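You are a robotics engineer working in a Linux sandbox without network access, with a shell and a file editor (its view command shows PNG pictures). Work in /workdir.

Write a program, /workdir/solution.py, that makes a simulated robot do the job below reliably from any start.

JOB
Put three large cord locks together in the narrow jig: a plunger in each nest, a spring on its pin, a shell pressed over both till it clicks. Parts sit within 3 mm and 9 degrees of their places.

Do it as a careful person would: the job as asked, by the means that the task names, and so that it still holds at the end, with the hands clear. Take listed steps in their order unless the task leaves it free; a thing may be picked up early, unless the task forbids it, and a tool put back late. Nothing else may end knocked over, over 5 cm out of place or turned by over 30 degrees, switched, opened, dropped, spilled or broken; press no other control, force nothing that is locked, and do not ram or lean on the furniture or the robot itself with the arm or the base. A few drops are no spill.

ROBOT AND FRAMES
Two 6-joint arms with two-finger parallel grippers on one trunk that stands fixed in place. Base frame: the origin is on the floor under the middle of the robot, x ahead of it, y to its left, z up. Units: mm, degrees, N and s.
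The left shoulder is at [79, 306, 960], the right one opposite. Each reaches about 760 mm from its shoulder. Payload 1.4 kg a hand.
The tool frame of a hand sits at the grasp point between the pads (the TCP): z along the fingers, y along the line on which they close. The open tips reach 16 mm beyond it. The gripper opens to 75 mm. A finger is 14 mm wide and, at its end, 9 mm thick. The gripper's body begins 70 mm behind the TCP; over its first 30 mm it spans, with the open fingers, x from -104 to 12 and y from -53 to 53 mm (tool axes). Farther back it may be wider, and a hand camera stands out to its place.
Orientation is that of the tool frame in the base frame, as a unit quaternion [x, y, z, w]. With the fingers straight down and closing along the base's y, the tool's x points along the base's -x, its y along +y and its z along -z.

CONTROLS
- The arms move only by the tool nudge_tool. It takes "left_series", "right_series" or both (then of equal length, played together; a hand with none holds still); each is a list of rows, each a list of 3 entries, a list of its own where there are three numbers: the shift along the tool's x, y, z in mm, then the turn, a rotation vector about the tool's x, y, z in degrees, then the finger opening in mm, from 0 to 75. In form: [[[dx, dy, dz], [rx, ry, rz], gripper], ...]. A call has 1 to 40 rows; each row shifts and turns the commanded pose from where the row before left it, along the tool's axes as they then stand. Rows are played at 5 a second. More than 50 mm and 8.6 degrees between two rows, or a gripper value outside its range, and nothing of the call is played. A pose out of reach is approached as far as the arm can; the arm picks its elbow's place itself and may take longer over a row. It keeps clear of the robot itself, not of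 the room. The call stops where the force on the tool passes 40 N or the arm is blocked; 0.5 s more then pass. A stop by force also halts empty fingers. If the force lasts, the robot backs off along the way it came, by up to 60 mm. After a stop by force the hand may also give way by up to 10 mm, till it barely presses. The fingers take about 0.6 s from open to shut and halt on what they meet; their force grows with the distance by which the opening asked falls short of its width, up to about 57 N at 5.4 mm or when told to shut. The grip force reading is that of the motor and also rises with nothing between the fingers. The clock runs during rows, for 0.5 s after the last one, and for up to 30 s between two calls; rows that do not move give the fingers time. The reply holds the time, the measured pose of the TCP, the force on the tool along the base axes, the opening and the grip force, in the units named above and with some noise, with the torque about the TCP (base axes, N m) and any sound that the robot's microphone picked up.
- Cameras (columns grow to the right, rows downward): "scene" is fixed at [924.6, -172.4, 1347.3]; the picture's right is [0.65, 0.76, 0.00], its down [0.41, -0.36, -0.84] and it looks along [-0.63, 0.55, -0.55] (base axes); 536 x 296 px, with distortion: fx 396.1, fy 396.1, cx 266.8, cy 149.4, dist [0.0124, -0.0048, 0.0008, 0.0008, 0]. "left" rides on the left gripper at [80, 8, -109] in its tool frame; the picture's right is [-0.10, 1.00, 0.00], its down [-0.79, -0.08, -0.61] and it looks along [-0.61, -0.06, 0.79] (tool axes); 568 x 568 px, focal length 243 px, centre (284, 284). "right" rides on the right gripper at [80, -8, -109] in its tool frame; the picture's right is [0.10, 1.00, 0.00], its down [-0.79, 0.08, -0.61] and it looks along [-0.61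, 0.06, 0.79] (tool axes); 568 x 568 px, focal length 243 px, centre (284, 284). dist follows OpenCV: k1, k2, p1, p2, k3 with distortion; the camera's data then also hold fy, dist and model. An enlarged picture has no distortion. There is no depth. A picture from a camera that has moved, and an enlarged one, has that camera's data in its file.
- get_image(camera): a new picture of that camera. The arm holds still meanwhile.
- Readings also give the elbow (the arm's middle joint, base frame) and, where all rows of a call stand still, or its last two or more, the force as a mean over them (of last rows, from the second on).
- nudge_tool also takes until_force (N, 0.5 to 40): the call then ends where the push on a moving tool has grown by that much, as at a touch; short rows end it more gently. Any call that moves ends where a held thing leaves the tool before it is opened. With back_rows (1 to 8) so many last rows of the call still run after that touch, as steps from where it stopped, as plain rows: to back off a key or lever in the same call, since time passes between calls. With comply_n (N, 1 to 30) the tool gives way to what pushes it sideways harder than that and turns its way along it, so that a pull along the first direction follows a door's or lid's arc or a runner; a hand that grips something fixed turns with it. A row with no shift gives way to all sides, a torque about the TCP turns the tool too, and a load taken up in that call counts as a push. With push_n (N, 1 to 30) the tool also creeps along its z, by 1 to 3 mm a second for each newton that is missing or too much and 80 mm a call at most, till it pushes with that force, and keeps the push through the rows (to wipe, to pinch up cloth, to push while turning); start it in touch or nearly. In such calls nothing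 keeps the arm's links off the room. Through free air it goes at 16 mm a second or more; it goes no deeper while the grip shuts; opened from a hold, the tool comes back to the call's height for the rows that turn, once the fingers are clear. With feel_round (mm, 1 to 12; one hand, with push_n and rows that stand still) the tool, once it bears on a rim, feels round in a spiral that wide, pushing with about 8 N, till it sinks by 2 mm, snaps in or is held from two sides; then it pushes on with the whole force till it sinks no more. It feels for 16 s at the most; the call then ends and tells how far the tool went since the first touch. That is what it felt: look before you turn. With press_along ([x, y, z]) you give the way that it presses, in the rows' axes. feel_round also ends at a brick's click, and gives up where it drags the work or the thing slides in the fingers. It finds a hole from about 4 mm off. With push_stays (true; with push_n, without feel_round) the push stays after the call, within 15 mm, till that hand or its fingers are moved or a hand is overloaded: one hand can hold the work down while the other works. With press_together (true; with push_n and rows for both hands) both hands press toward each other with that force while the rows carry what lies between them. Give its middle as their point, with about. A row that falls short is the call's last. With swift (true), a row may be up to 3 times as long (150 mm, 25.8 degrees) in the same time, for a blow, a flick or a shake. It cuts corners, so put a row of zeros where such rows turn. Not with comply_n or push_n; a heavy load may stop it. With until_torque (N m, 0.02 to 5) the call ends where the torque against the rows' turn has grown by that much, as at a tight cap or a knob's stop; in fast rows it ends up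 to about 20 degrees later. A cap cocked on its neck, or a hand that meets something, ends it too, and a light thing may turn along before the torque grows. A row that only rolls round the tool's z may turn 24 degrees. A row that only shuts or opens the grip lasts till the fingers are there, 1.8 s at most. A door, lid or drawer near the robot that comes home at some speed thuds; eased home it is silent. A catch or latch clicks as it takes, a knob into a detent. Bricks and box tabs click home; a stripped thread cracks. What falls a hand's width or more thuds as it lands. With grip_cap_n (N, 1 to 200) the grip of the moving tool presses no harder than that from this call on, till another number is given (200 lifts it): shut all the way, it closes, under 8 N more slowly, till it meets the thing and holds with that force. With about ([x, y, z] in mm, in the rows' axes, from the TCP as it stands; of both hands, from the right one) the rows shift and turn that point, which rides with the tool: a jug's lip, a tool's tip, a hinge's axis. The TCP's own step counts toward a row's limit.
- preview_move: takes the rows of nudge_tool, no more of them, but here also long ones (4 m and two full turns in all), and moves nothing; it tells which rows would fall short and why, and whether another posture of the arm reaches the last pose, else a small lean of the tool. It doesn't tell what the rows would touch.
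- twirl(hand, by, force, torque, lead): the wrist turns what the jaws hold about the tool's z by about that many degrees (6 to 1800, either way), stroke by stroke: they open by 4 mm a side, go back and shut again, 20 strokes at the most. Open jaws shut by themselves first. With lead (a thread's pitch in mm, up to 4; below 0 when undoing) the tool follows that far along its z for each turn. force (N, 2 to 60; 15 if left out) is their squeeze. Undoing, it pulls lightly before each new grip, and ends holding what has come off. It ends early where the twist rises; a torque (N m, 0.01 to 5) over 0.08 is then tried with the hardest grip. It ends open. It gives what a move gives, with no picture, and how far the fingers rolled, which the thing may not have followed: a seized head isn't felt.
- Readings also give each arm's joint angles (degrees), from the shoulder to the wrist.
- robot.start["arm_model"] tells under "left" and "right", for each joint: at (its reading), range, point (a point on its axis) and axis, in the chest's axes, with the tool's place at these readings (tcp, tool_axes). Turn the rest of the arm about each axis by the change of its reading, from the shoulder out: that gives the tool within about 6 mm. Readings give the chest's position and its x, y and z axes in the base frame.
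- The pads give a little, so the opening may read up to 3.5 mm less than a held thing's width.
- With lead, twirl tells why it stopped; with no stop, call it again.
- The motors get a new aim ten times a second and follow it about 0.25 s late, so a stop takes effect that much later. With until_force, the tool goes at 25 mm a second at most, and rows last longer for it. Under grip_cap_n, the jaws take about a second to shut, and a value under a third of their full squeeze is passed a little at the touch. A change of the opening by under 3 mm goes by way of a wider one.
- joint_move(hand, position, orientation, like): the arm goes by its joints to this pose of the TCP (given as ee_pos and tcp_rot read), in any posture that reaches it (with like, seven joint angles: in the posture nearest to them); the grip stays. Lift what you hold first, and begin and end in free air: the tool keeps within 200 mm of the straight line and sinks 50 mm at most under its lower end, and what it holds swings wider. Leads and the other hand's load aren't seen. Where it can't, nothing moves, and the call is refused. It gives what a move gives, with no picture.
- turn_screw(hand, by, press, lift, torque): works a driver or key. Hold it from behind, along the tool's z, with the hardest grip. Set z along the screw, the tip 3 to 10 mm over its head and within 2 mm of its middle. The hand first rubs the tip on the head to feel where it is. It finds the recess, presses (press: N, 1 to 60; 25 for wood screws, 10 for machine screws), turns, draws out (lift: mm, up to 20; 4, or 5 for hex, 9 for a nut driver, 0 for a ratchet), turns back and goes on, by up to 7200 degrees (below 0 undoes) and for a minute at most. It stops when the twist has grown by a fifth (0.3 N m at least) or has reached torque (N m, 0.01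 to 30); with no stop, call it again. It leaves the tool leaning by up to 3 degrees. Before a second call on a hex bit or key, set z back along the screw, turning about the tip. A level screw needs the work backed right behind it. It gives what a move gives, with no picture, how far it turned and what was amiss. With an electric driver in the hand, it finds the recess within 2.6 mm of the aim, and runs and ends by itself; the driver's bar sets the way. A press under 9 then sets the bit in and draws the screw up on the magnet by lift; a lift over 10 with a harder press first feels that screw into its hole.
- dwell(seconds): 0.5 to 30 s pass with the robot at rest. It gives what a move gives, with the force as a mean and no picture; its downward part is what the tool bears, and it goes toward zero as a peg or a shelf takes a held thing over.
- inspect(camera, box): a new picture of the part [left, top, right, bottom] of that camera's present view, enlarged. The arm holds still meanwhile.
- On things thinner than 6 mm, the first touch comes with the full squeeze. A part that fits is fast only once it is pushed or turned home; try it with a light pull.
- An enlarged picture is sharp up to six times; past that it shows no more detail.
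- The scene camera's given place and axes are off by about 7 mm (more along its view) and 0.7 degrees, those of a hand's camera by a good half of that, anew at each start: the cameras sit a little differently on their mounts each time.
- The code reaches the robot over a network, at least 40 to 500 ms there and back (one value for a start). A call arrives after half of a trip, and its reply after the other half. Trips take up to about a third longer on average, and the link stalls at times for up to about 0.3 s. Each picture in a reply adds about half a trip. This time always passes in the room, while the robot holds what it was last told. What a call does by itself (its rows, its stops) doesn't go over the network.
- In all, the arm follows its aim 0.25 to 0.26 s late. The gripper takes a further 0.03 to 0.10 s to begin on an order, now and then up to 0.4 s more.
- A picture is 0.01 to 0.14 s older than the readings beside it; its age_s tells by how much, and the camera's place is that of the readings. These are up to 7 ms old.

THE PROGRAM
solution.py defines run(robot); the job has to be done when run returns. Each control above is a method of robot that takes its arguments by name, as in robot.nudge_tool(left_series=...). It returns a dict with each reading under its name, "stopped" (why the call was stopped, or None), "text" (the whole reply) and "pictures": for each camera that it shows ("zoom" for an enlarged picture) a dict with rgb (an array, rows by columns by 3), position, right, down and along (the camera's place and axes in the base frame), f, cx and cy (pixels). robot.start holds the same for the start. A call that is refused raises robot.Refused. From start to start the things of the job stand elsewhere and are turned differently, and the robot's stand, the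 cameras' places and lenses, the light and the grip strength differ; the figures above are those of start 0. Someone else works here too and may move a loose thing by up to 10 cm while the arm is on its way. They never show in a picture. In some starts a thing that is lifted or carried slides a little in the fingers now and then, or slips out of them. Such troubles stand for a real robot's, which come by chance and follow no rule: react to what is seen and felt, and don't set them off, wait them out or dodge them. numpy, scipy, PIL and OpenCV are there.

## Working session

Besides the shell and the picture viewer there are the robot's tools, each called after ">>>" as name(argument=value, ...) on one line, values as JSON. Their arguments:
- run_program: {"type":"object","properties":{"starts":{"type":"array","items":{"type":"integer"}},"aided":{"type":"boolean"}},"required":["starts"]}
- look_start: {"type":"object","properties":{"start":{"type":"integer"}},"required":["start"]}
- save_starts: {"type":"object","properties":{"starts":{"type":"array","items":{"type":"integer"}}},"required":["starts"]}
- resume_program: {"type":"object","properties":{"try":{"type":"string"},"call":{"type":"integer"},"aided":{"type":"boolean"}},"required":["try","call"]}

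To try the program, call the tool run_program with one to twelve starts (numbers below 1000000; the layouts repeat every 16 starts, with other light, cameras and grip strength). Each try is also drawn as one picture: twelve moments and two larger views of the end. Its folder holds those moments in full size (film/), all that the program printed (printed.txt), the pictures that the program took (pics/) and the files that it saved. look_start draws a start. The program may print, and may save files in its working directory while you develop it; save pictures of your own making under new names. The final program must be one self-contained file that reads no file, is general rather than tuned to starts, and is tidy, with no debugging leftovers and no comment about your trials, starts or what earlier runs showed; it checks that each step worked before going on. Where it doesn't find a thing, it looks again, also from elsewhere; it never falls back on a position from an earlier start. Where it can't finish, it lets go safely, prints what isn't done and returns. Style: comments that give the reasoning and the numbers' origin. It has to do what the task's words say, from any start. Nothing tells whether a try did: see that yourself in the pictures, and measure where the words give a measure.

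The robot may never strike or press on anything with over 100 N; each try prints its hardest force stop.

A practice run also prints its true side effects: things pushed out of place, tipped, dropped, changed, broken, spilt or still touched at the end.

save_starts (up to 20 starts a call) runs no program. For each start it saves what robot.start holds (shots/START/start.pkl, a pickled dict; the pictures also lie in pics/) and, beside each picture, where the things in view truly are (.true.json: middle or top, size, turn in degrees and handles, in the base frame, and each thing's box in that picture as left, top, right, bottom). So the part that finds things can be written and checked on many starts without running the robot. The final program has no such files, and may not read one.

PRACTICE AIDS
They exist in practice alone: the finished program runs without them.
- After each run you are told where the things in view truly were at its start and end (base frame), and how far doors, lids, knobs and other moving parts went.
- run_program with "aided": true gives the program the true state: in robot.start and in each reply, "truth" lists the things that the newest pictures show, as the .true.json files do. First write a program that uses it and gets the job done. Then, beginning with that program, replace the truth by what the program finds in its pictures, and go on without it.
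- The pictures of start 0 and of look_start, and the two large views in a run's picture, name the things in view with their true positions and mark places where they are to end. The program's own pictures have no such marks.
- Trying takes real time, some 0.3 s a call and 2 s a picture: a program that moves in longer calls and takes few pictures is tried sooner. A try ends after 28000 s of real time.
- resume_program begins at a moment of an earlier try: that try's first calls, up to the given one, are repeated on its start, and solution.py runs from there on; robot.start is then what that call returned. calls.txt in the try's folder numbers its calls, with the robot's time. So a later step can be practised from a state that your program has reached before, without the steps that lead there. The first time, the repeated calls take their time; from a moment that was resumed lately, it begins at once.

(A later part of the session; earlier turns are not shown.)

```bash
cd /workdir/dev; cat p92_job.py
```

```text
# ----------------------------------------------------------------------------
# Taking and placing.
# ----------------------------------------------------------------------------
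# Where a part pauses on its way down: mm over its place, and how far its lower end may be off there
# (x, y, z in mm, then degrees). Just before it enters, the limits are about half of what the chamfers
# take up. Once it is in, only its height counts. No step is long enough to press hard if it is blocked.
ANY = np.inf
STAGES = {
    PLUNGER: [(10.0, (1.5, 1.2, 1.5, 2.0, 2.5, 2.0)), (1.0, (3.0, 3.0, 3.2, 8, 8, 8))],
    SPRING: [(12.3, (1.2, 1.2, 1.5, 3.0, 3.0, ANY)), (SPRING.drop, (2.5, 2.5, 2.0, 12, 12, ANY))],
    SHELL: [(27.4, (1.5, 1.2, 1.5, 2.0, 2.5, 1.5)), (19.0, (2.5, 2.0, 2.5, 4, 4, 3)),
            (11.5, (ANY, ANY, 2.0, ANY, ANY, ANY)), (4.0, (ANY, ANY, 3.0, ANY, ANY, ANY))],
}
# Where to try, in mm outward and sideways. A spring finds its pin from 1.3 mm off; a shell finds its
# plunger from 0.9 mm across the jig and 2.5 mm along it. A blocked hand gives way outward by itself.
SEARCH = (0, 0), (-0.7, 0), (0.7, 0), (0, 0), (0, -1.2), (0, 1.2), (-1.6, 0), (1.6, 0)
# A shell clicks at 4 to 8 N.
PUSHES = 10, 16, 22


def lowest(T, shape):
    return apply(T, shape.corners)[:, 2].min()


def highest(T, shape):
    return apply(T, shape.corners)[:, 2].max()


class Job:
    def __init__(self, robot):
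        self.bench = Bench(robot)
        self.order = [(kind, nest) for nest in NESTS for kind in KINDS]
        self.setbacks = collections.Counter()    # by nest
        self.nest = self.planner = None       # of the present step
        self.arm = self.held = None           # the arm at work, and the part in its hand
        self.hold = None                      # where a standing spring was when the fingers shut on it
        self.offers = 0                       # how often that part has been brought to its nest
        self.failed = []                      # grasps that came to nothing: the arm and the tool's pose

    # --- Guiding the hand by eye --------------------------------------------
    def expect(self, body, shaken):
        """Allow for how a body may have moved since the last look."""
        if body is self.held and self.hold is not None:
            # Between the fingers too little of it shows to tell its tilt. It only slides along itself.
            cov = spread(0.05, 0.1)
            cov[:3, :3] += np.outer(self.hold[:3, 2], self.hold[:3, 2]) * 2 ** 2
            body.reset(self.hold @ shift(0, 0, miss(self.hold, body.local)[2]), cov)
        elif body is self.held:
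            # It may slide and turn between the pads, but hardly any other way.
            body.loosen(np.array([0.4, 0.03, 0.4]) * (1 + shaken), np.array([0.1, 1.5, 0.1]) * (1 + shaken))
        else:
            body.loosen([0.15, 0.15, 0.03], [0.3, 0.3, 0.01 if body.kind is SPRING else 0.5])

    def watch(self, bodies, shaken=False):
        """Look with the hand's camera and the scene camera, and fit the hand and these bodies anew.

        Returns the hand's view. `shaken` allows for a carry since the last look.
        """
        bench, arm, held = self.bench, self.arm, self.held
        if held and arm.empty:
            raise Mishap(f'the {held.kind.name} is no longer in the hand')
        middle = np.mean([apply(arm.tool.T, FINGER_TIP * Z)] + [b.T[:3, 3] for b in bodies], 0)
        own, scene = views = arm.look(middle, 45), bench.scene.look(middle, 40)
        for body in bodies:
            self.expect(body, shaken)
        seen = bench.locate(arm, views, 2 + 2 * shaken, bodies)
        if held in bodies and (support := seen[own, held] or 0) < 0.7:
            share, T = seek_in_plane(views, held.kind, held.T, arm.tool.T, 10, 48,
                                     [t for t in bench.things if t is not held])
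            # Against the white leaflet a spring shows poorly wherever it is thought to be.
            if share > max(support + 0.2 * (held.kind is SPRING), 0.6):
                held.reset(inv(arm.tool.T) @ T, spread([1, 0.3, 1], [1, 3, 1]))
                if self.hold is not None and (np.abs(miss(self.hold, held.local)) > (3, 3, 9, 15, 15, ANY)).any():
                    self.hold = None
                self.expect(held, False)
                seen = bench.locate(arm, views, 0, bodies)
        for body in bodies:
            results = [seen[view, body] for view in views]
            if not any(results) and (body is held or results != [None, None]):
                bench.unsure |= {body.nest} - {None}
                raise Mishap(f'the {body.kind.name} is not where it should be')
        return own

    def approach(self, goal, point, axes, stages, leeway, look):
        """Bring a point of the hand down in stages to goal(height), and check it by eye at each.

        At the first stage it tries till it is within a leeway across the arm's plane. If it is out of
        bounds at a later one, it goes back up and returns False.
        """
        arm, key = self.arm, stages[:3][-1][0]

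        def aim(height):
            return arm.raked(goal(key), point, height - key) if height > key else goal(height)

        def within(height, limits):
            frame = pose(axes(), apply(aim(height), point))
            actual = arm.tool.T @ inv(aim(height)) @ frame
            if height < top:
                # What has come down a little too far was at least not blocked.
                actual[2, 3] = max(actual[2, 3], frame[2, 3])
            return np.abs(miss(frame, actual) / limits).max() < 1

        top, limits = stages[0]
        for attempt in range(8):
            arm.land(aim(top), point, leeway + (attempt == 0))
            look(0)
            # The joints' jitter is of the order of the limits, so these widen a little with each try.
            more = 1 + 0.12 * attempt
            if within(top, more * np.array(limits)) and abs(arm.aside(aim(top), point)) < more * leeway:
                break
        else:
            raise Mishap('the hand did not get to its place')
        for stage, (height, limits) in enumerate(stages[1:], 1):
            arm.descend(lambda above: aim(height + above), point)
            look(stage)
            if not within(height, limits):
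                arm.rise(top - height)
                return False
        return True

    def hover(self, tool, least):
        """Travel to at least so high over a pose, and as high as it takes to be 8 mm clear of all."""
        bench, arm = self.bench, self.arm
        tools = np.array([shift(0, 0, least + more) @ tool for more in range(0, 50, 5)])
        clear = bench.space().hand(tools, hand_balls(round(arm.opening))).min(0)
        goal = tools[np.where([arm.solve(T)[1] > 2 * DEG for T in tools], clear, -99).argmax()]
        way = gap(goal, arm.tool.T)
        if norm(way[:2]) > 10 or not -10 < way[2] < 15 or norm(way[3:]) > 10 * DEG:
            bench.travel(arm, arm.joints(goal))
            bench.fix(arm)

    # --- Taking ---------------------------------------------------------------
    def grudge(self, arm, part, tools):
        """Further costs for grasps: where one has failed, other parts and other grasps go first."""
        costs = np.zeros(len(tools))
        for other, T in self.failed:
            if norm(apply(T, FINGER_TIP * Z) - part.T[:3, 3]) < 25:
                costs += 1 + 3 * (other is arm) * ((tools[:, :3, :3] * T[:3, :3]).sum((1, 2)) > 1 + 2 * np.cos(20 * DEG))
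        return costs

    def confirm(self, part):
        """Identify a loose part anew, from close by and from two sides."""
        bench, arm = self.bench, self.arm
        bench.track()
        views = arm.look(part.T[:3, 3], 55), bench.scene.look(part.T[:3, 3], 40)
        bench.locate(arm, views, 4)
        arm.sync()
        shown = [p.n / max(p.whole, 1) for p in (Probe(view, part, bench.things, 2, 3.0) for view in views)]
        if max(shown) < 0.4:
            # So little of it can only tell whether it is still as it was.
            part.reset(part.T, lying_spread(part.kind, part.T[:3, :3], 1.5, 4))
            if max(support or 0 for support in observe([(view, part, 2) for view in views], bench.things)) < 0.7:
                raise Mishap(f'the {part.kind.name} is hidden from both cameras')
            return part
        bench.parts.remove(part)
        found = identify(views[::1 if shown[0] > 0.7 * shown[1] else -1], part.T[:3, 3],
                         [SPRING] if part.kind is SPRING else [PLUNGER, SHELL], bench.levels, bench.things, part)
        if found is None:
            bench.ghosts.append(part)
            bench.stale = True
            raise Mishap(f'the {part.kind.name} does not lie where it was seen')
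        bench.parts.append(found)
        observe([(view, found, 0) for view in views], bench.things)
        return found

    def reach_for(self, grasp):
        """Bring the open hand over a part. Returns how far the fingertips are to go below its top."""
        part, self.arm = grasp.part, grasp.arm
        self.bench.introduce(self.arm)
        tool = part.T @ grasp.grip
        space = self.bench.space(without=[part], nest=part.nest)
        for play in (6.0, 4.5, grasp.play) if grasp.stroke is None else [grasp.play]:
            self.arm.opening = min(grasp.span + 2 * play, 75)
            if (space.hand(tool[None], hand_balls(grasp.span, play))[:, 0]
                    >= np.minimum(space.hand(tool[None], hand_balls(grasp.span, grasp.play))[:, 0], 4) - 0.01).all():
                break
        depth = highest(part.T, part.shape) - lowest(tool, finger_shape(self.arm.opening)) + 1.5
        self.hover(tool, depth + 20)
        return depth

    def fetch(self, kind, nest):
        """Take up a part for this step: a loose one, or the one that does not sit right in the nest."""
        bench, part = self.bench, self.bench.seated(kind, nest)
        if not part and not any(p.doubt < 5 for p in bench.loose(kind)):
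            bench.review(8)
            if bench.unsure:
                return
        parts = [part] if part else bench.loose(kind)
        if not parts:
            raise Mishap(f'no {kind.name} was found')
        self.planner = Planner(bench, kind, nest)
        if not part and self.planner.last.min() > 3 * REGRASP and (blocker := self.planner.blocker()):
            # This one is taken first, if only to be set down elsewhere.
            parts, kind = [blocker], blocker.kind
            self.planner = Planner(bench, kind, nest, parts)
        grasp = self.planner.grasp(parts, self.grudge)
        if grasp is None:
            bench.stale = True
            raise Mishap(f'no way was found to take a {kind.name}')
        attempt = grasp.arm, grasp.part.T @ grasp.grip
        try:
            self.reach_for(grasp)
            if not part:
                part = self.confirm(grasp.part)
                plan = self.planner.grasp([part], self.grudge) if part.kind is kind and not bench.stale else None
                if plan is None or plan.cost > grasp.cost + 2 + 8 * (len(parts) == 1):
                    return
                grasp = plan
            self.take(grasp)
        except Mishap:
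            self.failed.append(attempt)
            bench.unsure |= {grasp.part.nest} - {None}
            raise

    def take(self, grasp):
        arm, part, kind = grasp.arm, grasp.part, grasp.part.kind
        depth = self.reach_for(grasp)

        def goal(height):
            return shift(0, 0, height) @ part.T @ grasp.grip

        # The pads have 10 mm to catch the part with; a spring is only 5 wide.
        slack, play = 1.8 if kind is SPRING else 2.2, (arm.opening - grasp.span) / 2
        stages = [(depth + 2, (2.5, max(play - 2, 1), 2.5, 4, 5, 4)), (0, (slack, 1.8, 2.0, 3, 4, 3))]
        if not any(self.approach(goal, 12 * Z, lambda: goal(0)[:3, :3], stages, min(0.3 * play, 1.0),
                                 lambda stage: self.watch([part])) for _ in range(4)):
            raise Mishap(f'the fingers did not get round the {kind.name}')
        if grasp.stroke is not None:
            self.bench.stale = True
            # A millimetre too deep makes 3 to 4 N.
            arm.slide(Z * (goal(0)[2, 3] - arm.tool.T[2, 3] - 1))
            arm.slide(grasp.stroke)
            arm.rise(20)
            return
        before = inv(arm.tool.T) @ part.T
        arm.grip(0)
        if arm.empty or arm.width > (grasp.span if grasp.rough else grasp.width) + 1.5:
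            raise Mishap(f'the grip is not as wide as the {kind.name}')
        # The pads centre the part and square it up.
        if arm.width < grasp.width + 1.5:
            across = before[:3, :3] @ grasp.axis
            before = pose(swing(across, Y * np.sign(across[1])) @ before[:3, :3], before[:3, 3])
        before[1, 3] = 0
        self.hold = before if kind is SPRING and abs(part.T[2, 2]) > 0.5 and not grasp.rough else None
        part.parent, self.held, self.offers = arm.tool, part, 0
        part.reset(before, spread([1.0, 0.2, 1.0], [1.0, 3.0, 1.0]) * (9 if grasp.rough else 1))
        if kind is SHELL and part.nest is not None and (
                part.clicked or miss(self.bench.seat(kind, part.nest), part.T)[2] < 4):
            self.press()
        else:
            part.nest, part.home = None, False
            arm.rise(depth + 12)
            self.watch([part], True)

    # --- Placing --------------------------------------------------------------
    def deliver(self):
        """Put the held part in its nest. If that cannot be done with this hold, set it down for another."""
        wanted = (self.held.kind, self.nest) in self.next_steps() and self.nest not in self.bench.unsure
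        self.offers += 1
        if self.offers > 6:
            self.put_away()
            return
        target, final = self.planner.target(self.arm, self.held, 0 if wanted and self.offers <= 3 else np.inf)
        if final:
            self.insert(target)
        else:
            self.set_down(target)

    def lower(self, place, stages, leeway, below=()):
        """Carry the held part to place() and bring it down there in stages.

        If it comes to rest on the way, the eyes may be a little off: the next tries are round about.
        """
        bench, arm, part, first = self.bench, self.arm, self.held, self.held.local

        def goal(height):
            return shift(offset + height * Z) @ place() @ inv(part.local)

        def look(stage):
            # In the plunger's notch a spring is too well hidden to be fitted.
            view = self.watch([part] * (part.kind is not SPRING) if stage else [*below, part], stage is None)
            if norm(miss(first, part.local)[3:]) > 9:
                raise Mishap(f'the {part.kind.name} has turned in the fingers')
            if part.kind is SHELL and below and not stage:
                if spring_shows(view, below[0], [t for t in bench.things if t is not below[0]]) is False:
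                    bench.unsure.add(self.nest)
                    raise Mishap('the spring is not on its pin')

        offset = np.zeros(3)
        self.hover(goal(0), stages[0][0] + 14)
        look(None)
        out = unit((place()[:3, 3] - arm.chain.points[0]) * [1, 1, 0])
        if part.kind is not SPRING:
            out = bench.jig.T[:3, 1] * np.copysign(1, bench.jig.T[:3, 1] @ out)
        for outward, sideways in SEARCH:
            offset = outward * out + sideways * np.cross(Z, out)
            foot = apply(inv(goal(0)), place()[:3, 3] + offset - part.kind.height(place()[:3, :3]) * Z)
            if self.approach(goal, foot, lambda: bench.jig.T[:3, :3], stages, leeway, look):
                return
        raise Mishap(f'the {part.kind.name} did not go in')

    def insert(self, target):
        bench, part, kind, nest = self.bench, self.held, self.held.kind, self.nest
        twin = inv(bench.seat(kind, nest)) @ target
        bench.served.add((kind, nest))
        self.lower(lambda: bench.seat(kind, nest) @ twin, STAGES[kind], 0.45,
                   [] if kind is PLUNGER else [bench.seated(PLUNGER, nest)])
        part.nest = nest
        if kind is SHELL:
            self.press()
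        else:
            self.let_go()
            bench.examine(nest, self.arm)

    def press(self):
        """Push the held shell down, harder step by step till it clicks, and let go."""
        arm, shell = self.arm, self.held
        arm.sounds.clear()
        arm.slide(-Z * max(miss(self.bench.seat(SHELL, shell.nest), shell.T)[2] - 1.5, 0))
        push = 0
        for harder in PUSHES:
            if not shell.clicked and arm.load < PUSHES[-1] or not push:
                arm.bear_down(push, harder)
                push = harder
                shell.clicked |= any(word in sound for sound in arm.sounds for word in ('snap', 'click'))
        arm.bear_down(push, 0)
        self.let_go()
        self.bench.examine(shell.nest, arm)

    def set_down(self, target):
        part = self.held
        self.lower(lambda: target, [(5.0, (8, 8, 2.0, 3, 3, ANY))], 5.0)
        self.arm.slide(-Z * (lowest(part.T, part.shape) - TABLE - 0.3))
        self.let_go()
        self.confirm(part)

    def put_away(self):
        """Set down by touch what the hand holds, as it is, on the nearest free spot."""
        bench, arm = self.bench, self.arm
        base, tip = arm.chain.points[0], apply(arm.tool.T, FINGER_TIP * Z)
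        tools = []
        for spot in bench.free_spots():
            turn = screw(Z, tip, heading(spot - base) - heading(tip - base))
            tools.append(shift(spot + 6 * Z - tip) @ turn @ arm.tool.T)
        tools = np.array(tools)
        costs = tool_costs(arm, tools, round(arm.width + 1), bench.space(), bench.scene.node.T[:3, 3], 1.0)
        self.hover(tools[costs.argmin()], 40)
        while arm.load < TOUCH and lowest(arm.tool.T, finger_shape(arm.width)) > TABLE + 4:
            arm.slide(-2.5 * Z)
        self.let_go()
        bench.stale = True

    def let_go(self):
        arm, part = self.arm, self.held
        T = part.T
        self.bench.unsure |= {part.nest} - {None}
        part.parent = self.held = None
        part.reset(T, spread(1, 3))
        arm.grip(arm.width + 9)
        arm.rise(highest(T, part.shape) - lowest(arm.tool.T, finger_shape(arm.width)) + 14)

    # --- The whole job --------------------------------------------------------
    def recover(self):
        """Get the hand into free air after a mishap, and find out whether it still holds its part."""
        bench, arm, part = self.bench, self.arm, self.held
        if arm is None:
            return
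        if part and part.nest is not None:
            self.let_go()
        elif not part and not arm.empty:
            arm.grip(arm.width + 6)
        arm.rise(max(TABLE + 60 - lowest(arm.tool.T, finger_shape(arm.width)), 0) + 15 * (part is not None))
        if self.held and arm.empty:
            bench.parts.remove(part)
            bench.unsure |= bench.nests_near(part.T[:3, 3], 30)
            bench.stale, self.held = True, None
        elif self.held:
            self.offers += 1
            if self.offers <= 6:
                bench.fix(arm)
                self.watch([part], True)

    def undone(self):
        return [step for step in self.order if not (self.bench.seated(*step) and self.bench.seated(*step).home)]

    def next_steps(self):
        """The first open step of each nest, in order. A nest that keeps giving trouble waits, then is given up."""
        firsts = {}
        for kind, nest in self.undone():
            firsts.setdefault(nest, (kind, nest))
        return sorted((step for step in firsts.values() if self.setbacks[step[1]] < 20),
                      key=lambda step: self.setbacks[step[1]] // 5)

    def advance(self):
        """Do the next thing that is due. Returns False if there is none."""
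        bench = self.bench
        if bench.leaflet is None:
            if self.setbacks[None] >= 3:
                return False
            bench.survey()
            self.order = best_order(bench)
        elif self.held:
            self.deliver()
        elif bench.unsure:
            bench.examine(min(bench.unsure))
        elif bench.stale:
            bench.review(4)
        elif self.next_steps():
            kind, self.nest = self.next_steps()[0]
            self.fetch(kind, self.nest)
        else:
            return False
        return True

    def work(self):
        troubled = checked = False
        for _ in range(200):
            try:
                if troubled:
                    self.recover()
                troubled = False
                if not self.advance():
                    if checked:
                        return
                    self.bench.stale = checked = True
            except Exception as trouble:
                print('Setback:', trouble)
                troubled = True
                self.setbacks[self.nest] += 1
                if sum(self.setbacks.values()) > 60:
                    return

    def finish(self):
        """Leave both hands empty and out of the way, and tell what is not done."""
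        for step in (self.recover, lambda: self.held and self.put_away(), self.bench.park):
            try:
                step()
            except Exception as trouble:
                print('While clearing away:', trouble)
        for kind, nest in self.undone():
            print(f'Not done: the {kind.name} of nest {nest + 1}.')
        if not self.undone():
            print('All three cord locks are put together.')


def run(robot):
    job = Job(robot)
    job.work()
    job.finish()
```

```bash
cd /workdir/dev; cat p90_plan.py; cat p7_space.py
```

```text
# ----------------------------------------------------------------------------
# Choosing grasps.
# ----------------------------------------------------------------------------
PLAY = 3.0                                    # between each open finger and the part, as a rule
REGRASP = 4.0                                 # the cost of setting a part down on the way
DRAG = 28.0                                   # the soft arm lags by up to 8 mm of this
BARE_HAND = hand_shape(10)


@functools.cache
def grasps(kind):
    """All the clean ways to hold a kind: the tool's poses in the part's frame, the widths, and costs."""
    found, thin = [], X if kind is SPRING else Y
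    for axis, aim, cost in kind.grips:
        for turn in np.arange(0, 360, 3) * DEG:
            along = rot(axis * turn) @ (X if axis[2] else Z)
            R = np.c_[np.cross(axis, along), axis, along]
            width = 2 * kind.half @ np.abs(axis)
            found.append((pose(R, aim - along * (FINGER_TIP - kind.bite)), width, cost))
            # A part that lies flat is taken with a corner of the pads, which just touches the table.
            down = thin * np.sign(along @ thin)
            if along @ down > 0.5 and abs(axis @ thin) < 0.5:
                corner = np.array([np.clip(40 * R[:, 0] @ down, -5.5, 5.5), 0, FINGER_TIP])
                lowest = max(down @ R @ [x, 0, z] for z, *sides, _ in FINGER_BULK[-2:] for x in sides)
                depth = min(kind.half @ np.abs(thin) - 0.1, 5.0)
                origin = aim - R @ (corner * [0.5, 0, 1] - 0.8 * depth * Z)
                found.append((pose(R, origin + down * (depth - lowest - origin @ down)), width, cost + 0.6))
    return tuple(np.array(column) for column in zip(*found))


def ramp(value, free, worst, cost, give=0.0):
    """No cost at `free`, growing to `cost` at `worst`, and not allowed beyond, but for a share `give`."""
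    share = np.maximum((value - free) / (worst - free), 0)
    return np.where(share > 1 + give, np.inf, cost * share ** 2)


def tool_costs(arm, tools, widths, space, eye, give=0.0, play=PLAY):
    """What it costs an arm to work with its tool at each of these poses, which lie close together."""
    costs = ramp(np.abs(tools[:, 2, 1]), 0.12, 0.6, 20) + ramp(tools[:, 2, 2], -0.75, -0.3, 3.5, give)
    point = (tools @ [0, 0, FINGER_TIP, 1]).mean(0)[:3]
    # A typical posture tells how the readings will be off there.
    out = unit((point - arm.chain.points[0]) * [1, 1, 0])
    typical = arm.chain.inverse(pose(np.c_[-out, np.cross(Z, out), -Z] @ rot(-0.4 * Y), point))[0]
    offset = arm.error.predict(typical, arm.travel + 100)[0]
    live = np.nonzero(costs < np.inf)[0]
    for rise in (40, 0):
        read = tools[live]
        read[:, :3, :3] = rot(-offset[3:]) @ read[:, :3, :3]
        read[:, :3, 3] += rise * Z - offset[:3]
        q, room = arm.chain.inverse(read)
        # With the elbow bent by less than 30 degrees the force reading runs wild.
        costs[live] += ramp(room / DEG, 15, 3, 1.5, give) + ramp(q[:, 2] / DEG, 50, 30, 1.5, give)
        keep = costs[live] < np.inf
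        live, q = live[keep], q[keep]
    if len(live):
        tools, widths = tools[live], np.broadcast_to(widths, len(costs))[live]
        extra = ramp(space.links(arm.chain, q), 30, 5, 3, give)
        for width in np.unique(widths):
            floor, rest = space.hand(tools[widths == width], hand_balls(width, play))
            extra[widths == width] += ramp(floor, 1.5, -0.4, 0.7, 4 * give) + ramp(rest, 7, 0.5, 4, give)
        # The hand's camera sees best from 55 degrees off the plumb line. The scene camera should
        # see the fingertips too, and from another side.
        sight = tools[:, :3, :3] @ unit([80, 0, -125])
        toward = unit(eye - point)
        extra += ((np.arccos(sight[:, 2]) / DEG - 52) / 35) ** 2 + 6 * np.maximum(sight @ toward - 0.75, 0)
        eyes = ((eye - tools[:, :3, 3])[:, None] @ tools[:, :3, :3])[:, 0]
        bones = arm.chain.skeleton(q)[:, 1:] - point
        bones = np.concatenate([bones, (bones[:, 1:] + bones[:, :-1]) / 2], 1)
        extra += 2.0 * (BARE_HAND.hides(eyes, np.array([0, 0, FINGER_TIP + 4]), 1.0)
                        | (np.linalg.norm(np.cross(bones, toward), axis=2).min(1) < 60))
        costs[live] += extra
    return costs


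def grasp_costs(arm, kind, T, space, eye, give=0.0):
    """For each clean grasp of a part at T: what it costs this arm, and the best tool pose for it."""
    keys, widths, plain = grasps(kind)
    twins = T @ kind.twins
    if kind is SPRING:
        # It is never held by its lower end.
        twins = twins[twins[:, 2, 2] > -0.5]
    tools = twins[:, None] @ keys
    costs = tool_costs(arm, tools.reshape(-1, 4, 4), np.tile(widths, len(twins)), space, eye, give)
    costs = costs.reshape(len(twins), -1) + plain
    return costs.min(0), tools[costs.argmin(0), np.arange(len(keys))]


def pinches(part, random, count=4000):
    """Rough ways to take a part that lies too awkwardly for a clean one: clean grasps, askew at random.

    The closing pads square the part up, or at least hold it well enough to bring it into the open.
    Returns the tool's poses, the widths to clear, the clean grasps' poses and numbers, and costs.
    """
    kind = part.kind
    keys, widths, plain = grasps(kind)
    clean = (part.T @ kind.twins)[:, None] @ keys
    twin, key = np.nonzero((np.abs(clean[..., 2, 1]) < 0.15) & (clean[..., 2, 2] < -0.3))
    chosen = random.integers(len(key), size=count)
    clean, key, reach = clean[twin, key][chosen], key[chosen], max(0.5 * kind.half[0], 4.5)
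    lean, yaw, slide, lift = random.uniform(-1, 1, (4, count)) * [[0.55], [0.8], [reach], [3]]
    lean *= random.random(count) < 0.6
    level = unit(np.cross(clean[:, :3, 1], Z))
    R = (Rotation.from_rotvec(yaw[:, None] * Z) * Rotation.from_rotvec(lean[:, None] * level)).as_matrix()
    tools = clean.copy()
    tools[:, :3, :3] = R @ clean[:, :3, :3]
    tools[:, :3, 3] += ((clean - tools)[:, :3, 2] * (FINGER_TIP - 3) + slide[:, None] * level
                        + np.maximum(lift, 0)[:, None] * Z)
    # Centre the fingers on the part, and see how much of it comes between the pads.
    corners = part.shape.corners
    bulk = np.concatenate([corners * [a, 1, b] if kind is not SPRING else corners * [1, 1, a * (2 * b - 1)]
                           for a in (0.2, 0.5, 0.75, 1) for b in (0.2, 0.6, 1)])
    bulk = apply(part.T, bulk[random.choice(len(bulk), 300)])
    local = (bulk - tools[:, None, :3, 3]) @ tools[:, :3, :3]
    low, high = local[..., 1].min(1), local[..., 1].max(1)
    tools[:, :3, 3] += tools[:, :3, 1] * ((low + high) / 2)[:, None]
    between = (np.abs(local[..., 0]) < 5) & (local[..., 2] < FINGER_TIP - 1)
    caught = np.where(between, local[..., 1], -99).max(1) - np.where(between, local[..., 1], 99).min(1)
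    good = (caught > 0.9 * widths[key]) & (between.mean(1) > 0.04)
    # Pads that meet a broad side askew may not square it up. A standing spring is round.
    askew = lean ** 2 + yaw ** 2 * (kind is not SPRING or abs(part.T[2, 2]) < 0.5)
    costs = plain[key] + askew * (6 + widths[key] / 2) + 0.4 * np.maximum(lift, 0) + (slide / reach) ** 2
    return tools[good], np.ceil(high - low)[good], clean[good], key[good], costs[good]


class Grasp:
    """How an arm is to take a part. `grip` is the tool's pose in the part's frame.

    The fingers must clear `span` by `play`. Shut, they stand `width` apart along `axis` of the part.
    """

    def __init__(self, cost, arm, part, tool, width, span=None, clean=None, play=PLAY):
        self.cost, self.arm, self.part, self.width, self.play = cost, arm, part, width, play
        self.grip, self.span = inv(part.T) @ tool, span or width
        self.axis = part.T[:3, :3].T @ (tool if clean is None else clean)[:3, 1]
        self.rough = clean is not None
        self.stroke = None                    # if set, the shut fingers only drag the part so far


class Planner:
    """Plans how to bring a part of a kind to a nest, if need be by way of free spots on the mat."""

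    def __init__(self, bench, kind, nest, without=()):
        self.bench, self.kind, self.nest, self.eye = bench, kind, nest, bench.scene.node.T[:3, 3]
        self.last = self.costs(self.seat(), bench.space(without, nest))
        if self.last.min() == np.inf:
            self.last = self.costs(self.seat(), bench.space(without, nest), 0.15)

    def blocker(self):
        """The loose part that stands in the hand's way to the nest, if there is one."""
        loose = [p for p in self.bench.parts if p.nest is None]

        def cost(kept):
            return Planner(self.bench, self.kind, self.nest, [p for p in loose if p is not kept]).last.min()

        return max(loose, key=cost) if self.last.min() > cost(None) + 3 * REGRASP else None

    def seat(self):
        return shift(0, 0, self.kind.drop) @ self.bench.seat(self.kind, self.nest)

    def costs(self, T, space, give=0.0):
        return np.concatenate([grasp_costs(arm, self.kind, T, space, self.eye, give)[0] for arm in self.bench.arms])

    def detours(self):
        """The stops, what is left to do from each, and what is left to do once the part is held by each grasp."""
        space, stops, table = self.bench.space(), [], []
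        for spot in self.bench.free_spots():
            for rest, span in self.kind.rests:
                for yaw in np.arange(0, span, 22.5 * DEG):
                    stops.append(pose(rot(Z * yaw) @ rest, spot + Z * self.kind.height(rest)))
                    table.append(self.costs(stops[-1], space) + (rest[2, 2] < 0.5))
        table, onward = np.array(table).reshape(-1, len(self.last)), self.last
        for _ in range(4):
            left = (table + onward).min(1) + REGRASP
            onward = np.minimum(self.last, (table + left[:, None]).min(0, initial=np.inf))
        return stops, left, onward

    def grasp(self, parts, grudge):
        """The best way to take one of the parts, or None. grudge(arm, part, tools) gives further costs."""
        firsts = []
        for part in parts:
            space = self.bench.space(without=[part], nest=part.nest)
            for k, arm in enumerate(self.bench.arms):
                costs, tools = grasp_costs(arm, self.kind, part.T, space, self.eye)
                firsts.append((k, part, costs + part.doubt + grudge(arm, part, tools), tools))

        def best(onward):
            totals = np.array([costs + onward.reshape(2, -1)[k] for k, _, costs, _ in firsts])
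            row, key = np.unravel_index(totals.argmin(), totals.shape)
            k, part, _, tools = firsts[row]
            return Grasp(totals[row, key], self.bench.arms[k], part, tools[key], grasps(self.kind)[1][key])

        found = best(self.last)
        if found.cost >= 2 * REGRASP + self.last.min():
            found = best(self.detours[2])
        if found.cost > 7 * REGRASP + self.last.min():
            found = min([found, *(g for part in parts for g in self.pinch(part, grudge))], key=lambda g: g.cost)
        if found.cost > 15 * REGRASP + self.last.min():
            found = min([found, *(g for part in parts for g in self.drag(part, grudge))], key=lambda g: g.cost)
        return found if found.cost < np.inf else None

    def pinch(self, part, grudge):
        """Yields the best rough ways to take a part, out of some batches."""
        space, random = self.bench.space(without=[part]), np.random.default_rng(0)
        for _ in range(8):
            tools, spans, clean, keys, plain = pinches(part, random)
            for arm, onward in zip(self.bench.arms, self.detours[2].reshape(2, -1)):
                for play, cost in ((PLAY, 3 * REGRASP), (1.5, 4 * REGRASP)):
                    costs = (plain + cost + part.doubt + grudge(arm, part, tools) + onward[keys]
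                             + tool_costs(arm, tools, spans, space, self.eye, 0.1, play))
                    k = costs.argmin()
                    yield Grasp(costs[k], arm, part, tools[k], grasps(part.kind)[1][keys[k]], spans[k], clean[k], play)

    def drag(self, part, grudge, count=4000):
        """Yields for each arm the best of some random ways to draw a part into the open, with shut fingertips on it."""
        bench, random, tips = self.bench, np.random.default_rng(0), hand_balls(0)[0][0]
        space, top = bench.space(without=[part]), part.T[:3, 3] + Z * part.kind.height(part.T[:3, :3])
        for arm in bench.arms:
            yaw, tilt, aside, way = random.uniform([-1, 0, -6, 0], [1, 1, 6, 2 * np.pi], (count, 4)).T
            tools = np.tile(np.eye(4), (count, 1, 1))
            R = tools[:, :3, :3] = Rotation.from_euler(
                'ZY', np.c_[heading(top - arm.chain.points[0]) + yaw, np.pi - tilt]).as_matrix()
            contact = tips[(R[:, 2] @ tips.T).argmin(1)] * [1, 0, 1] + aside[:, None] * Y
            tools[:, :3, 3] = top - (R @ contact[..., None])[..., 0]
            strokes = DRAG * np.c_[np.cos(way), np.sin(way), 0 * way]
            costs = 12 * REGRASP + self.last.min() + part.doubt + grudge(arm, part, tools) + (aside / 4) ** 2
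            for share in (0, 0.5, 1):
                moved = tools.copy()
                moved[:, :3, 3] += share * strokes
                costs += tool_costs(arm, moved, 0, space, self.eye, 0.1, 0.5)
            # It should end clear of all, and nearer to the arm.
            ends = part.T[:3, 3] + strokes
            costs += (ramp(space.gaps(ends)[:, 1:].min(1), 35, 8, 12) + np.where(bench.allowed(ends), 0, np.inf)
                      + ramp(np.linalg.norm((ends - arm.chain.points[0])[:, :2], axis=1), 500, 700, 8))
            k = costs.argmin()
            grasp = Grasp(costs[k], arm, part, tools[k], 0, play=0.5)
            grasp.stroke = strokes[k]
            yield grasp

    def target(self, arm, part, seat_cost):
        """Where to put a part as it is now held: its pose there, and whether that is its place in the nest."""
        def best(T, space):
            twins = T @ part.kind.twins
            if part.kind is SPRING:
                # Its own ends are alike, but the fingers must be at the upper one.
                twins = twins[twins[:, 2, 2] * (inv(part.local) @ [0, 0, FINGER_TIP - 3, 1])[2] > -0.5]
            costs = tool_costs(arm, twins @ inv(part.local), round(arm.width + 1), space, self.eye, 0.2)
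            return costs.min(), twins[costs.argmin()]

        cost, T = best(self.seat(), self.bench.space(nest=self.nest))
        found = cost + seat_cost, shift(0, 0, -self.kind.drop) @ T, True
        if found[0] >= 2 * REGRASP + self.last.min():
            space, (stops, left, _) = self.bench.space(), self.detours
            for stop, onward in zip(stops, np.minimum(left, 60)):
                if onward < found[0] and space.gaps(stop[:3, 3])[1:].min() > 25:
                    cost, T = best(stop, space)
                    found = min(found, (cost + onward + (abs(T[2, 2]) < 0.5), T, False), key=lambda f: f[0])
        if found[0] == np.inf:
            raise Mishap(f'no place was found to put the {part.kind.name}')
        return found[1:]


def best_order(bench):
    """The leaflet's order, unless a finished lock would then stand in the hand's way."""
    eye = bench.scene.node.T[:3, 3]

    @functools.cache
    def cost(kind, nest, done):
        placed = [Part(k, bench.seat(k, n), None) for k, n in done]
        for part, (_, n) in zip(placed, done):
            part.nest = n
        space = bench.space(without=bench.parts, nest=nest, extra=placed)
        T = shift(0, 0, kind.drop) @ bench.seat(kind, nest)
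        return min(40, *(grasp_costs(arm, kind, T, space, eye)[0].min() for arm in bench.arms))

    def total(order):
        return sum(cost(kind, nest, frozenset(order[:k])) for k, (kind, nest) in enumerate(order))

    leaflet = [(kind, 0) for kind in KINDS] + [(kind, nest) for kind in KINDS for nest in (1, 2)]
    other = min(([(kind, nest) for nest in nests for kind in KINDS] for nests in ((0, 1, 2), (2, 1, 0))), key=total)
    return other if total(other) < total(leaflet) - 2 else leaflet


# ----------------------------------------------------------------------------
# Keeping clear of things.
# ----------------------------------------------------------------------------
def prism(T, x, y, z, pad=0.0):
    """The planes of a box that is carried down to the floor: what clears it may rise straight up."""
    planes = [[1, 0, 0, -x[1]], [-1, 0, 0, x[0]], [0, 1, 0, -y[1]], [0, -1, 0, y[0]], [0, 0, 1, -z[1]]]
    return (np.array(planes) - [0, 0, 0, pad]) @ inv(T)


def prism_round(node, pad=0.0):
    """The upright prism that holds a node's shape, turned like its flattest axis."""
    axes = node.T[:3, :3].T
    frame = pose(rot(Z * heading(axes[np.abs(axes[:, 2]).argmin()])), node.T[:3, 3])
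    corners = apply(inv(frame) @ node.T, node.shape.corners)
    return prism(frame, *np.c_[corners.min(0), corners.max(0)], pad)


def outside(planes, points):
    return (np.asarray(points) @ planes[:, :3].T + planes[:, 3]).max(-1)


def leaflet_prism(T, pad):
    planes = [[1, 0, 0, -210], [-1, 0, 0, -210], [0, -0.867, 0.498, -83.7], [0, 0.988, 0.155, -95.3], [0, 0, 1, -265]]
    return (np.array(planes) - [0, 0, 0, pad]) @ inv(T)


def cluster(points, radii):
    """Balls, with the middle and the radius of one that holds them all."""
    points = np.asarray(points, float)
    middle = (points.min(0) + points.max(0)) / 2
    return points, np.broadcast_to(radii, len(points)), middle, (np.linalg.norm(points - middle, axis=1) + radii).max()


# What a finger touches is stouter than it looks: 14 mm wide and 9 thick at its end, which is rounded.
# Rows: the tool's z, then the finger's least and greatest x and its outer face's distance from the pad.
FINGER_BULK = np.array([(-50, -64, 7.5, 23.5), (-12.8, -30.5, 7, 13), (14, -7, 7, 9.5), (17.4, -4.2, 4.2, 9)])


@functools.cache
def hand_balls(width, play=0.0):
    """The hand as clusters of balls, fingertips first, as each finger opens by `play` from a width.

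    The eyes guide only the fingertips, so farther back the radii grow by what 1.5 degrees would make.
    """
    groups = []
    for stations in ((17.4, 14, 11.5, 9, 6, 3), (0, -4, -8, -12.8, -18), (-24, -31, -38, -44, -50)):
        points = []
        for z in stations:
            back, front, outer = (np.interp(z, FINGER_BULK[:, 0], column) for column in FINGER_BULK.T[1:])
            sides = width / 2 + np.linspace(0, outer + play, 4)
            points.append(grid(np.linspace(back, front, 3 if z > 5 else 5), np.r_[sides, -sides], [z]))
        groups.append(np.concatenate(points))
    for x in ((-104, -90, -75), (-60, -46, -32), (-17, -3, 12)):
        groups.append(np.r_[grid(x, np.linspace(-53, 53, 9), [-70]), grid(x[::2], [-53, 0, 53], [-100])])
    return [cluster(p, 0.026 * np.maximum(np.hypot(p[:, 0], p[:, 2] - FINGER_TIP) - 8, 0)) for p in groups] + [
        cluster([[80, 8, -109], [80, -8, -109], [55, 0, -112], [30, 0, -115]], [21, 21, 17, 17]),
        cluster([[-44, 0, z] for z in (-120, -150, -180)], 46)]


class Space:
    """The room's obstacles as convex prisms. Floors are those that fingertips may come close to."""

    def __init__(self, floors, others):
        self.floors, self.planes = len(floors), np.array([*floors, *others])

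    def gaps(self, points):
        """(..., 3) -> (..., obstacle): distance from each, a little low near its edges."""
        return functools.reduce(np.maximum, (points @ p[:, :3].T + p[:, 3] for p in self.planes.transpose(1, 0, 2)))

    def hand(self, tools, clusters, enough=8.0):
        """For tool poses (n, 4, 4): how far the fingertips stay off the floors, and all else off all.

        Distances beyond `enough` are given as that.
        """
        least = np.full((2, len(tools)), float(enough))
        for k, (points, radii, middle, reach) in enumerate(clusters):
            i, j = np.nonzero(self.gaps(tools[:, :3, :3] @ middle + tools[:, :3, 3]) < reach + enough)
            planes = self.planes[j] @ tools[i]
            gaps = functools.reduce(np.maximum, (p[:, :3] @ points.T + p[:, 3:] for p in planes.transpose(1, 0, 2)))
            np.minimum.at(least, (((j >= self.floors) | (k > 0)).astype(int), i), (gaps - radii).min(1))
        return least

    def links(self, chain, q):
        """How far the forearm and the wrist stay off all, for joint angles (n, 6)."""
        _, elbow, fore, wrist = np.moveaxis(chain.skeleton(q), 1, 0)
        return self.gaps(np.array([elbow, (elbow + fore) / 2, (elbow + 3 * fore) / 4, fore, wrist])).min((0, 2)) - 55


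# Out of the way of the other arm and of the scene camera: drawn in, raised and turned outward.
PARKED = {'left': np.array([-50, -10, 95, 78, 90, 0]) * DEG, 'right': np.array([-50, -10, 95, 78, 90, 0]) * DEG}


def joint_line(chain, a, b, pace):
    """Joint angles evenly from a to b, so that the tool goes about `pace` mm a row."""
    far = norm(chain.forward(a)[:3, 3] - chain.forward(b)[:3, 3])
    count = int(max(far / pace, np.abs(b - a).max() / (0.2 * pace * DEG))) + 1
    return a + (b - a) * np.linspace(0, 1, count + 1)[1:, None]


def route(arm, goal, space, load=None, pace=30.0):
    """Joint readings that take the arm to the readings `goal`: up, across and down, as low as is safe."""
    chain = arm.chain
    balls = hand_balls(round(max(arm.width, arm.opening)))
    if load is not None:
        balls = balls + [cluster(apply(load.local, box(*load.kind.half)), 1.0)]

    def raised(q, z):
        T = chain.forward(q)
        rise = max(z - T[2, 3], 0)
        steps = np.linspace(0, rise, int(rise / (0.6 * pace)) + 2)
        path, room = chain.inverse(np.array([shift(0, 0, s) @ T for s in steps]))
        return path[:max(int(np.cumprod(room > 2 * DEG).sum()), 1)]

    def clearance(path):
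        tools = np.array([nudged(chain.forward(q), arm.offset) for q in path])
        return min(space.hand(tools, balls, 15).min(), space.links(chain, path).min())

    best = None
    for z in TABLE + np.array([45, 60, 80, 105, 140, 190, 250]):
        up, down = raised(arm.q, z), raised(goal, z)[::-1]
        drawn_in = [np.r_[q[0], PARKED[arm.hand][1:]] for q in (up[-1], down[0])]
        for stops in [[]] + ([drawn_in[:1], drawn_in[1:], drawn_in] if z > TABLE + 100 else []):
            corners = [up[-1], *stops, down[0]]
            room = min(clearance(np.r_[[a], joint_line(chain, a, b, 10)]) for a, b in zip(corners, corners[1:]))
            # Corners are cut by a few mm on the move, so the arm rests for a row at each.
            across = [q for a, b in zip(corners, corners[1:]) for q in (a, *joint_line(chain, a, b, pace))]
            path = [*up[1:], *across, *down]
            if room >= 12:
                return path
            if best is None or room > best[0]:
                best = room, path
    return best[1] if best[0] > 3 else None
```

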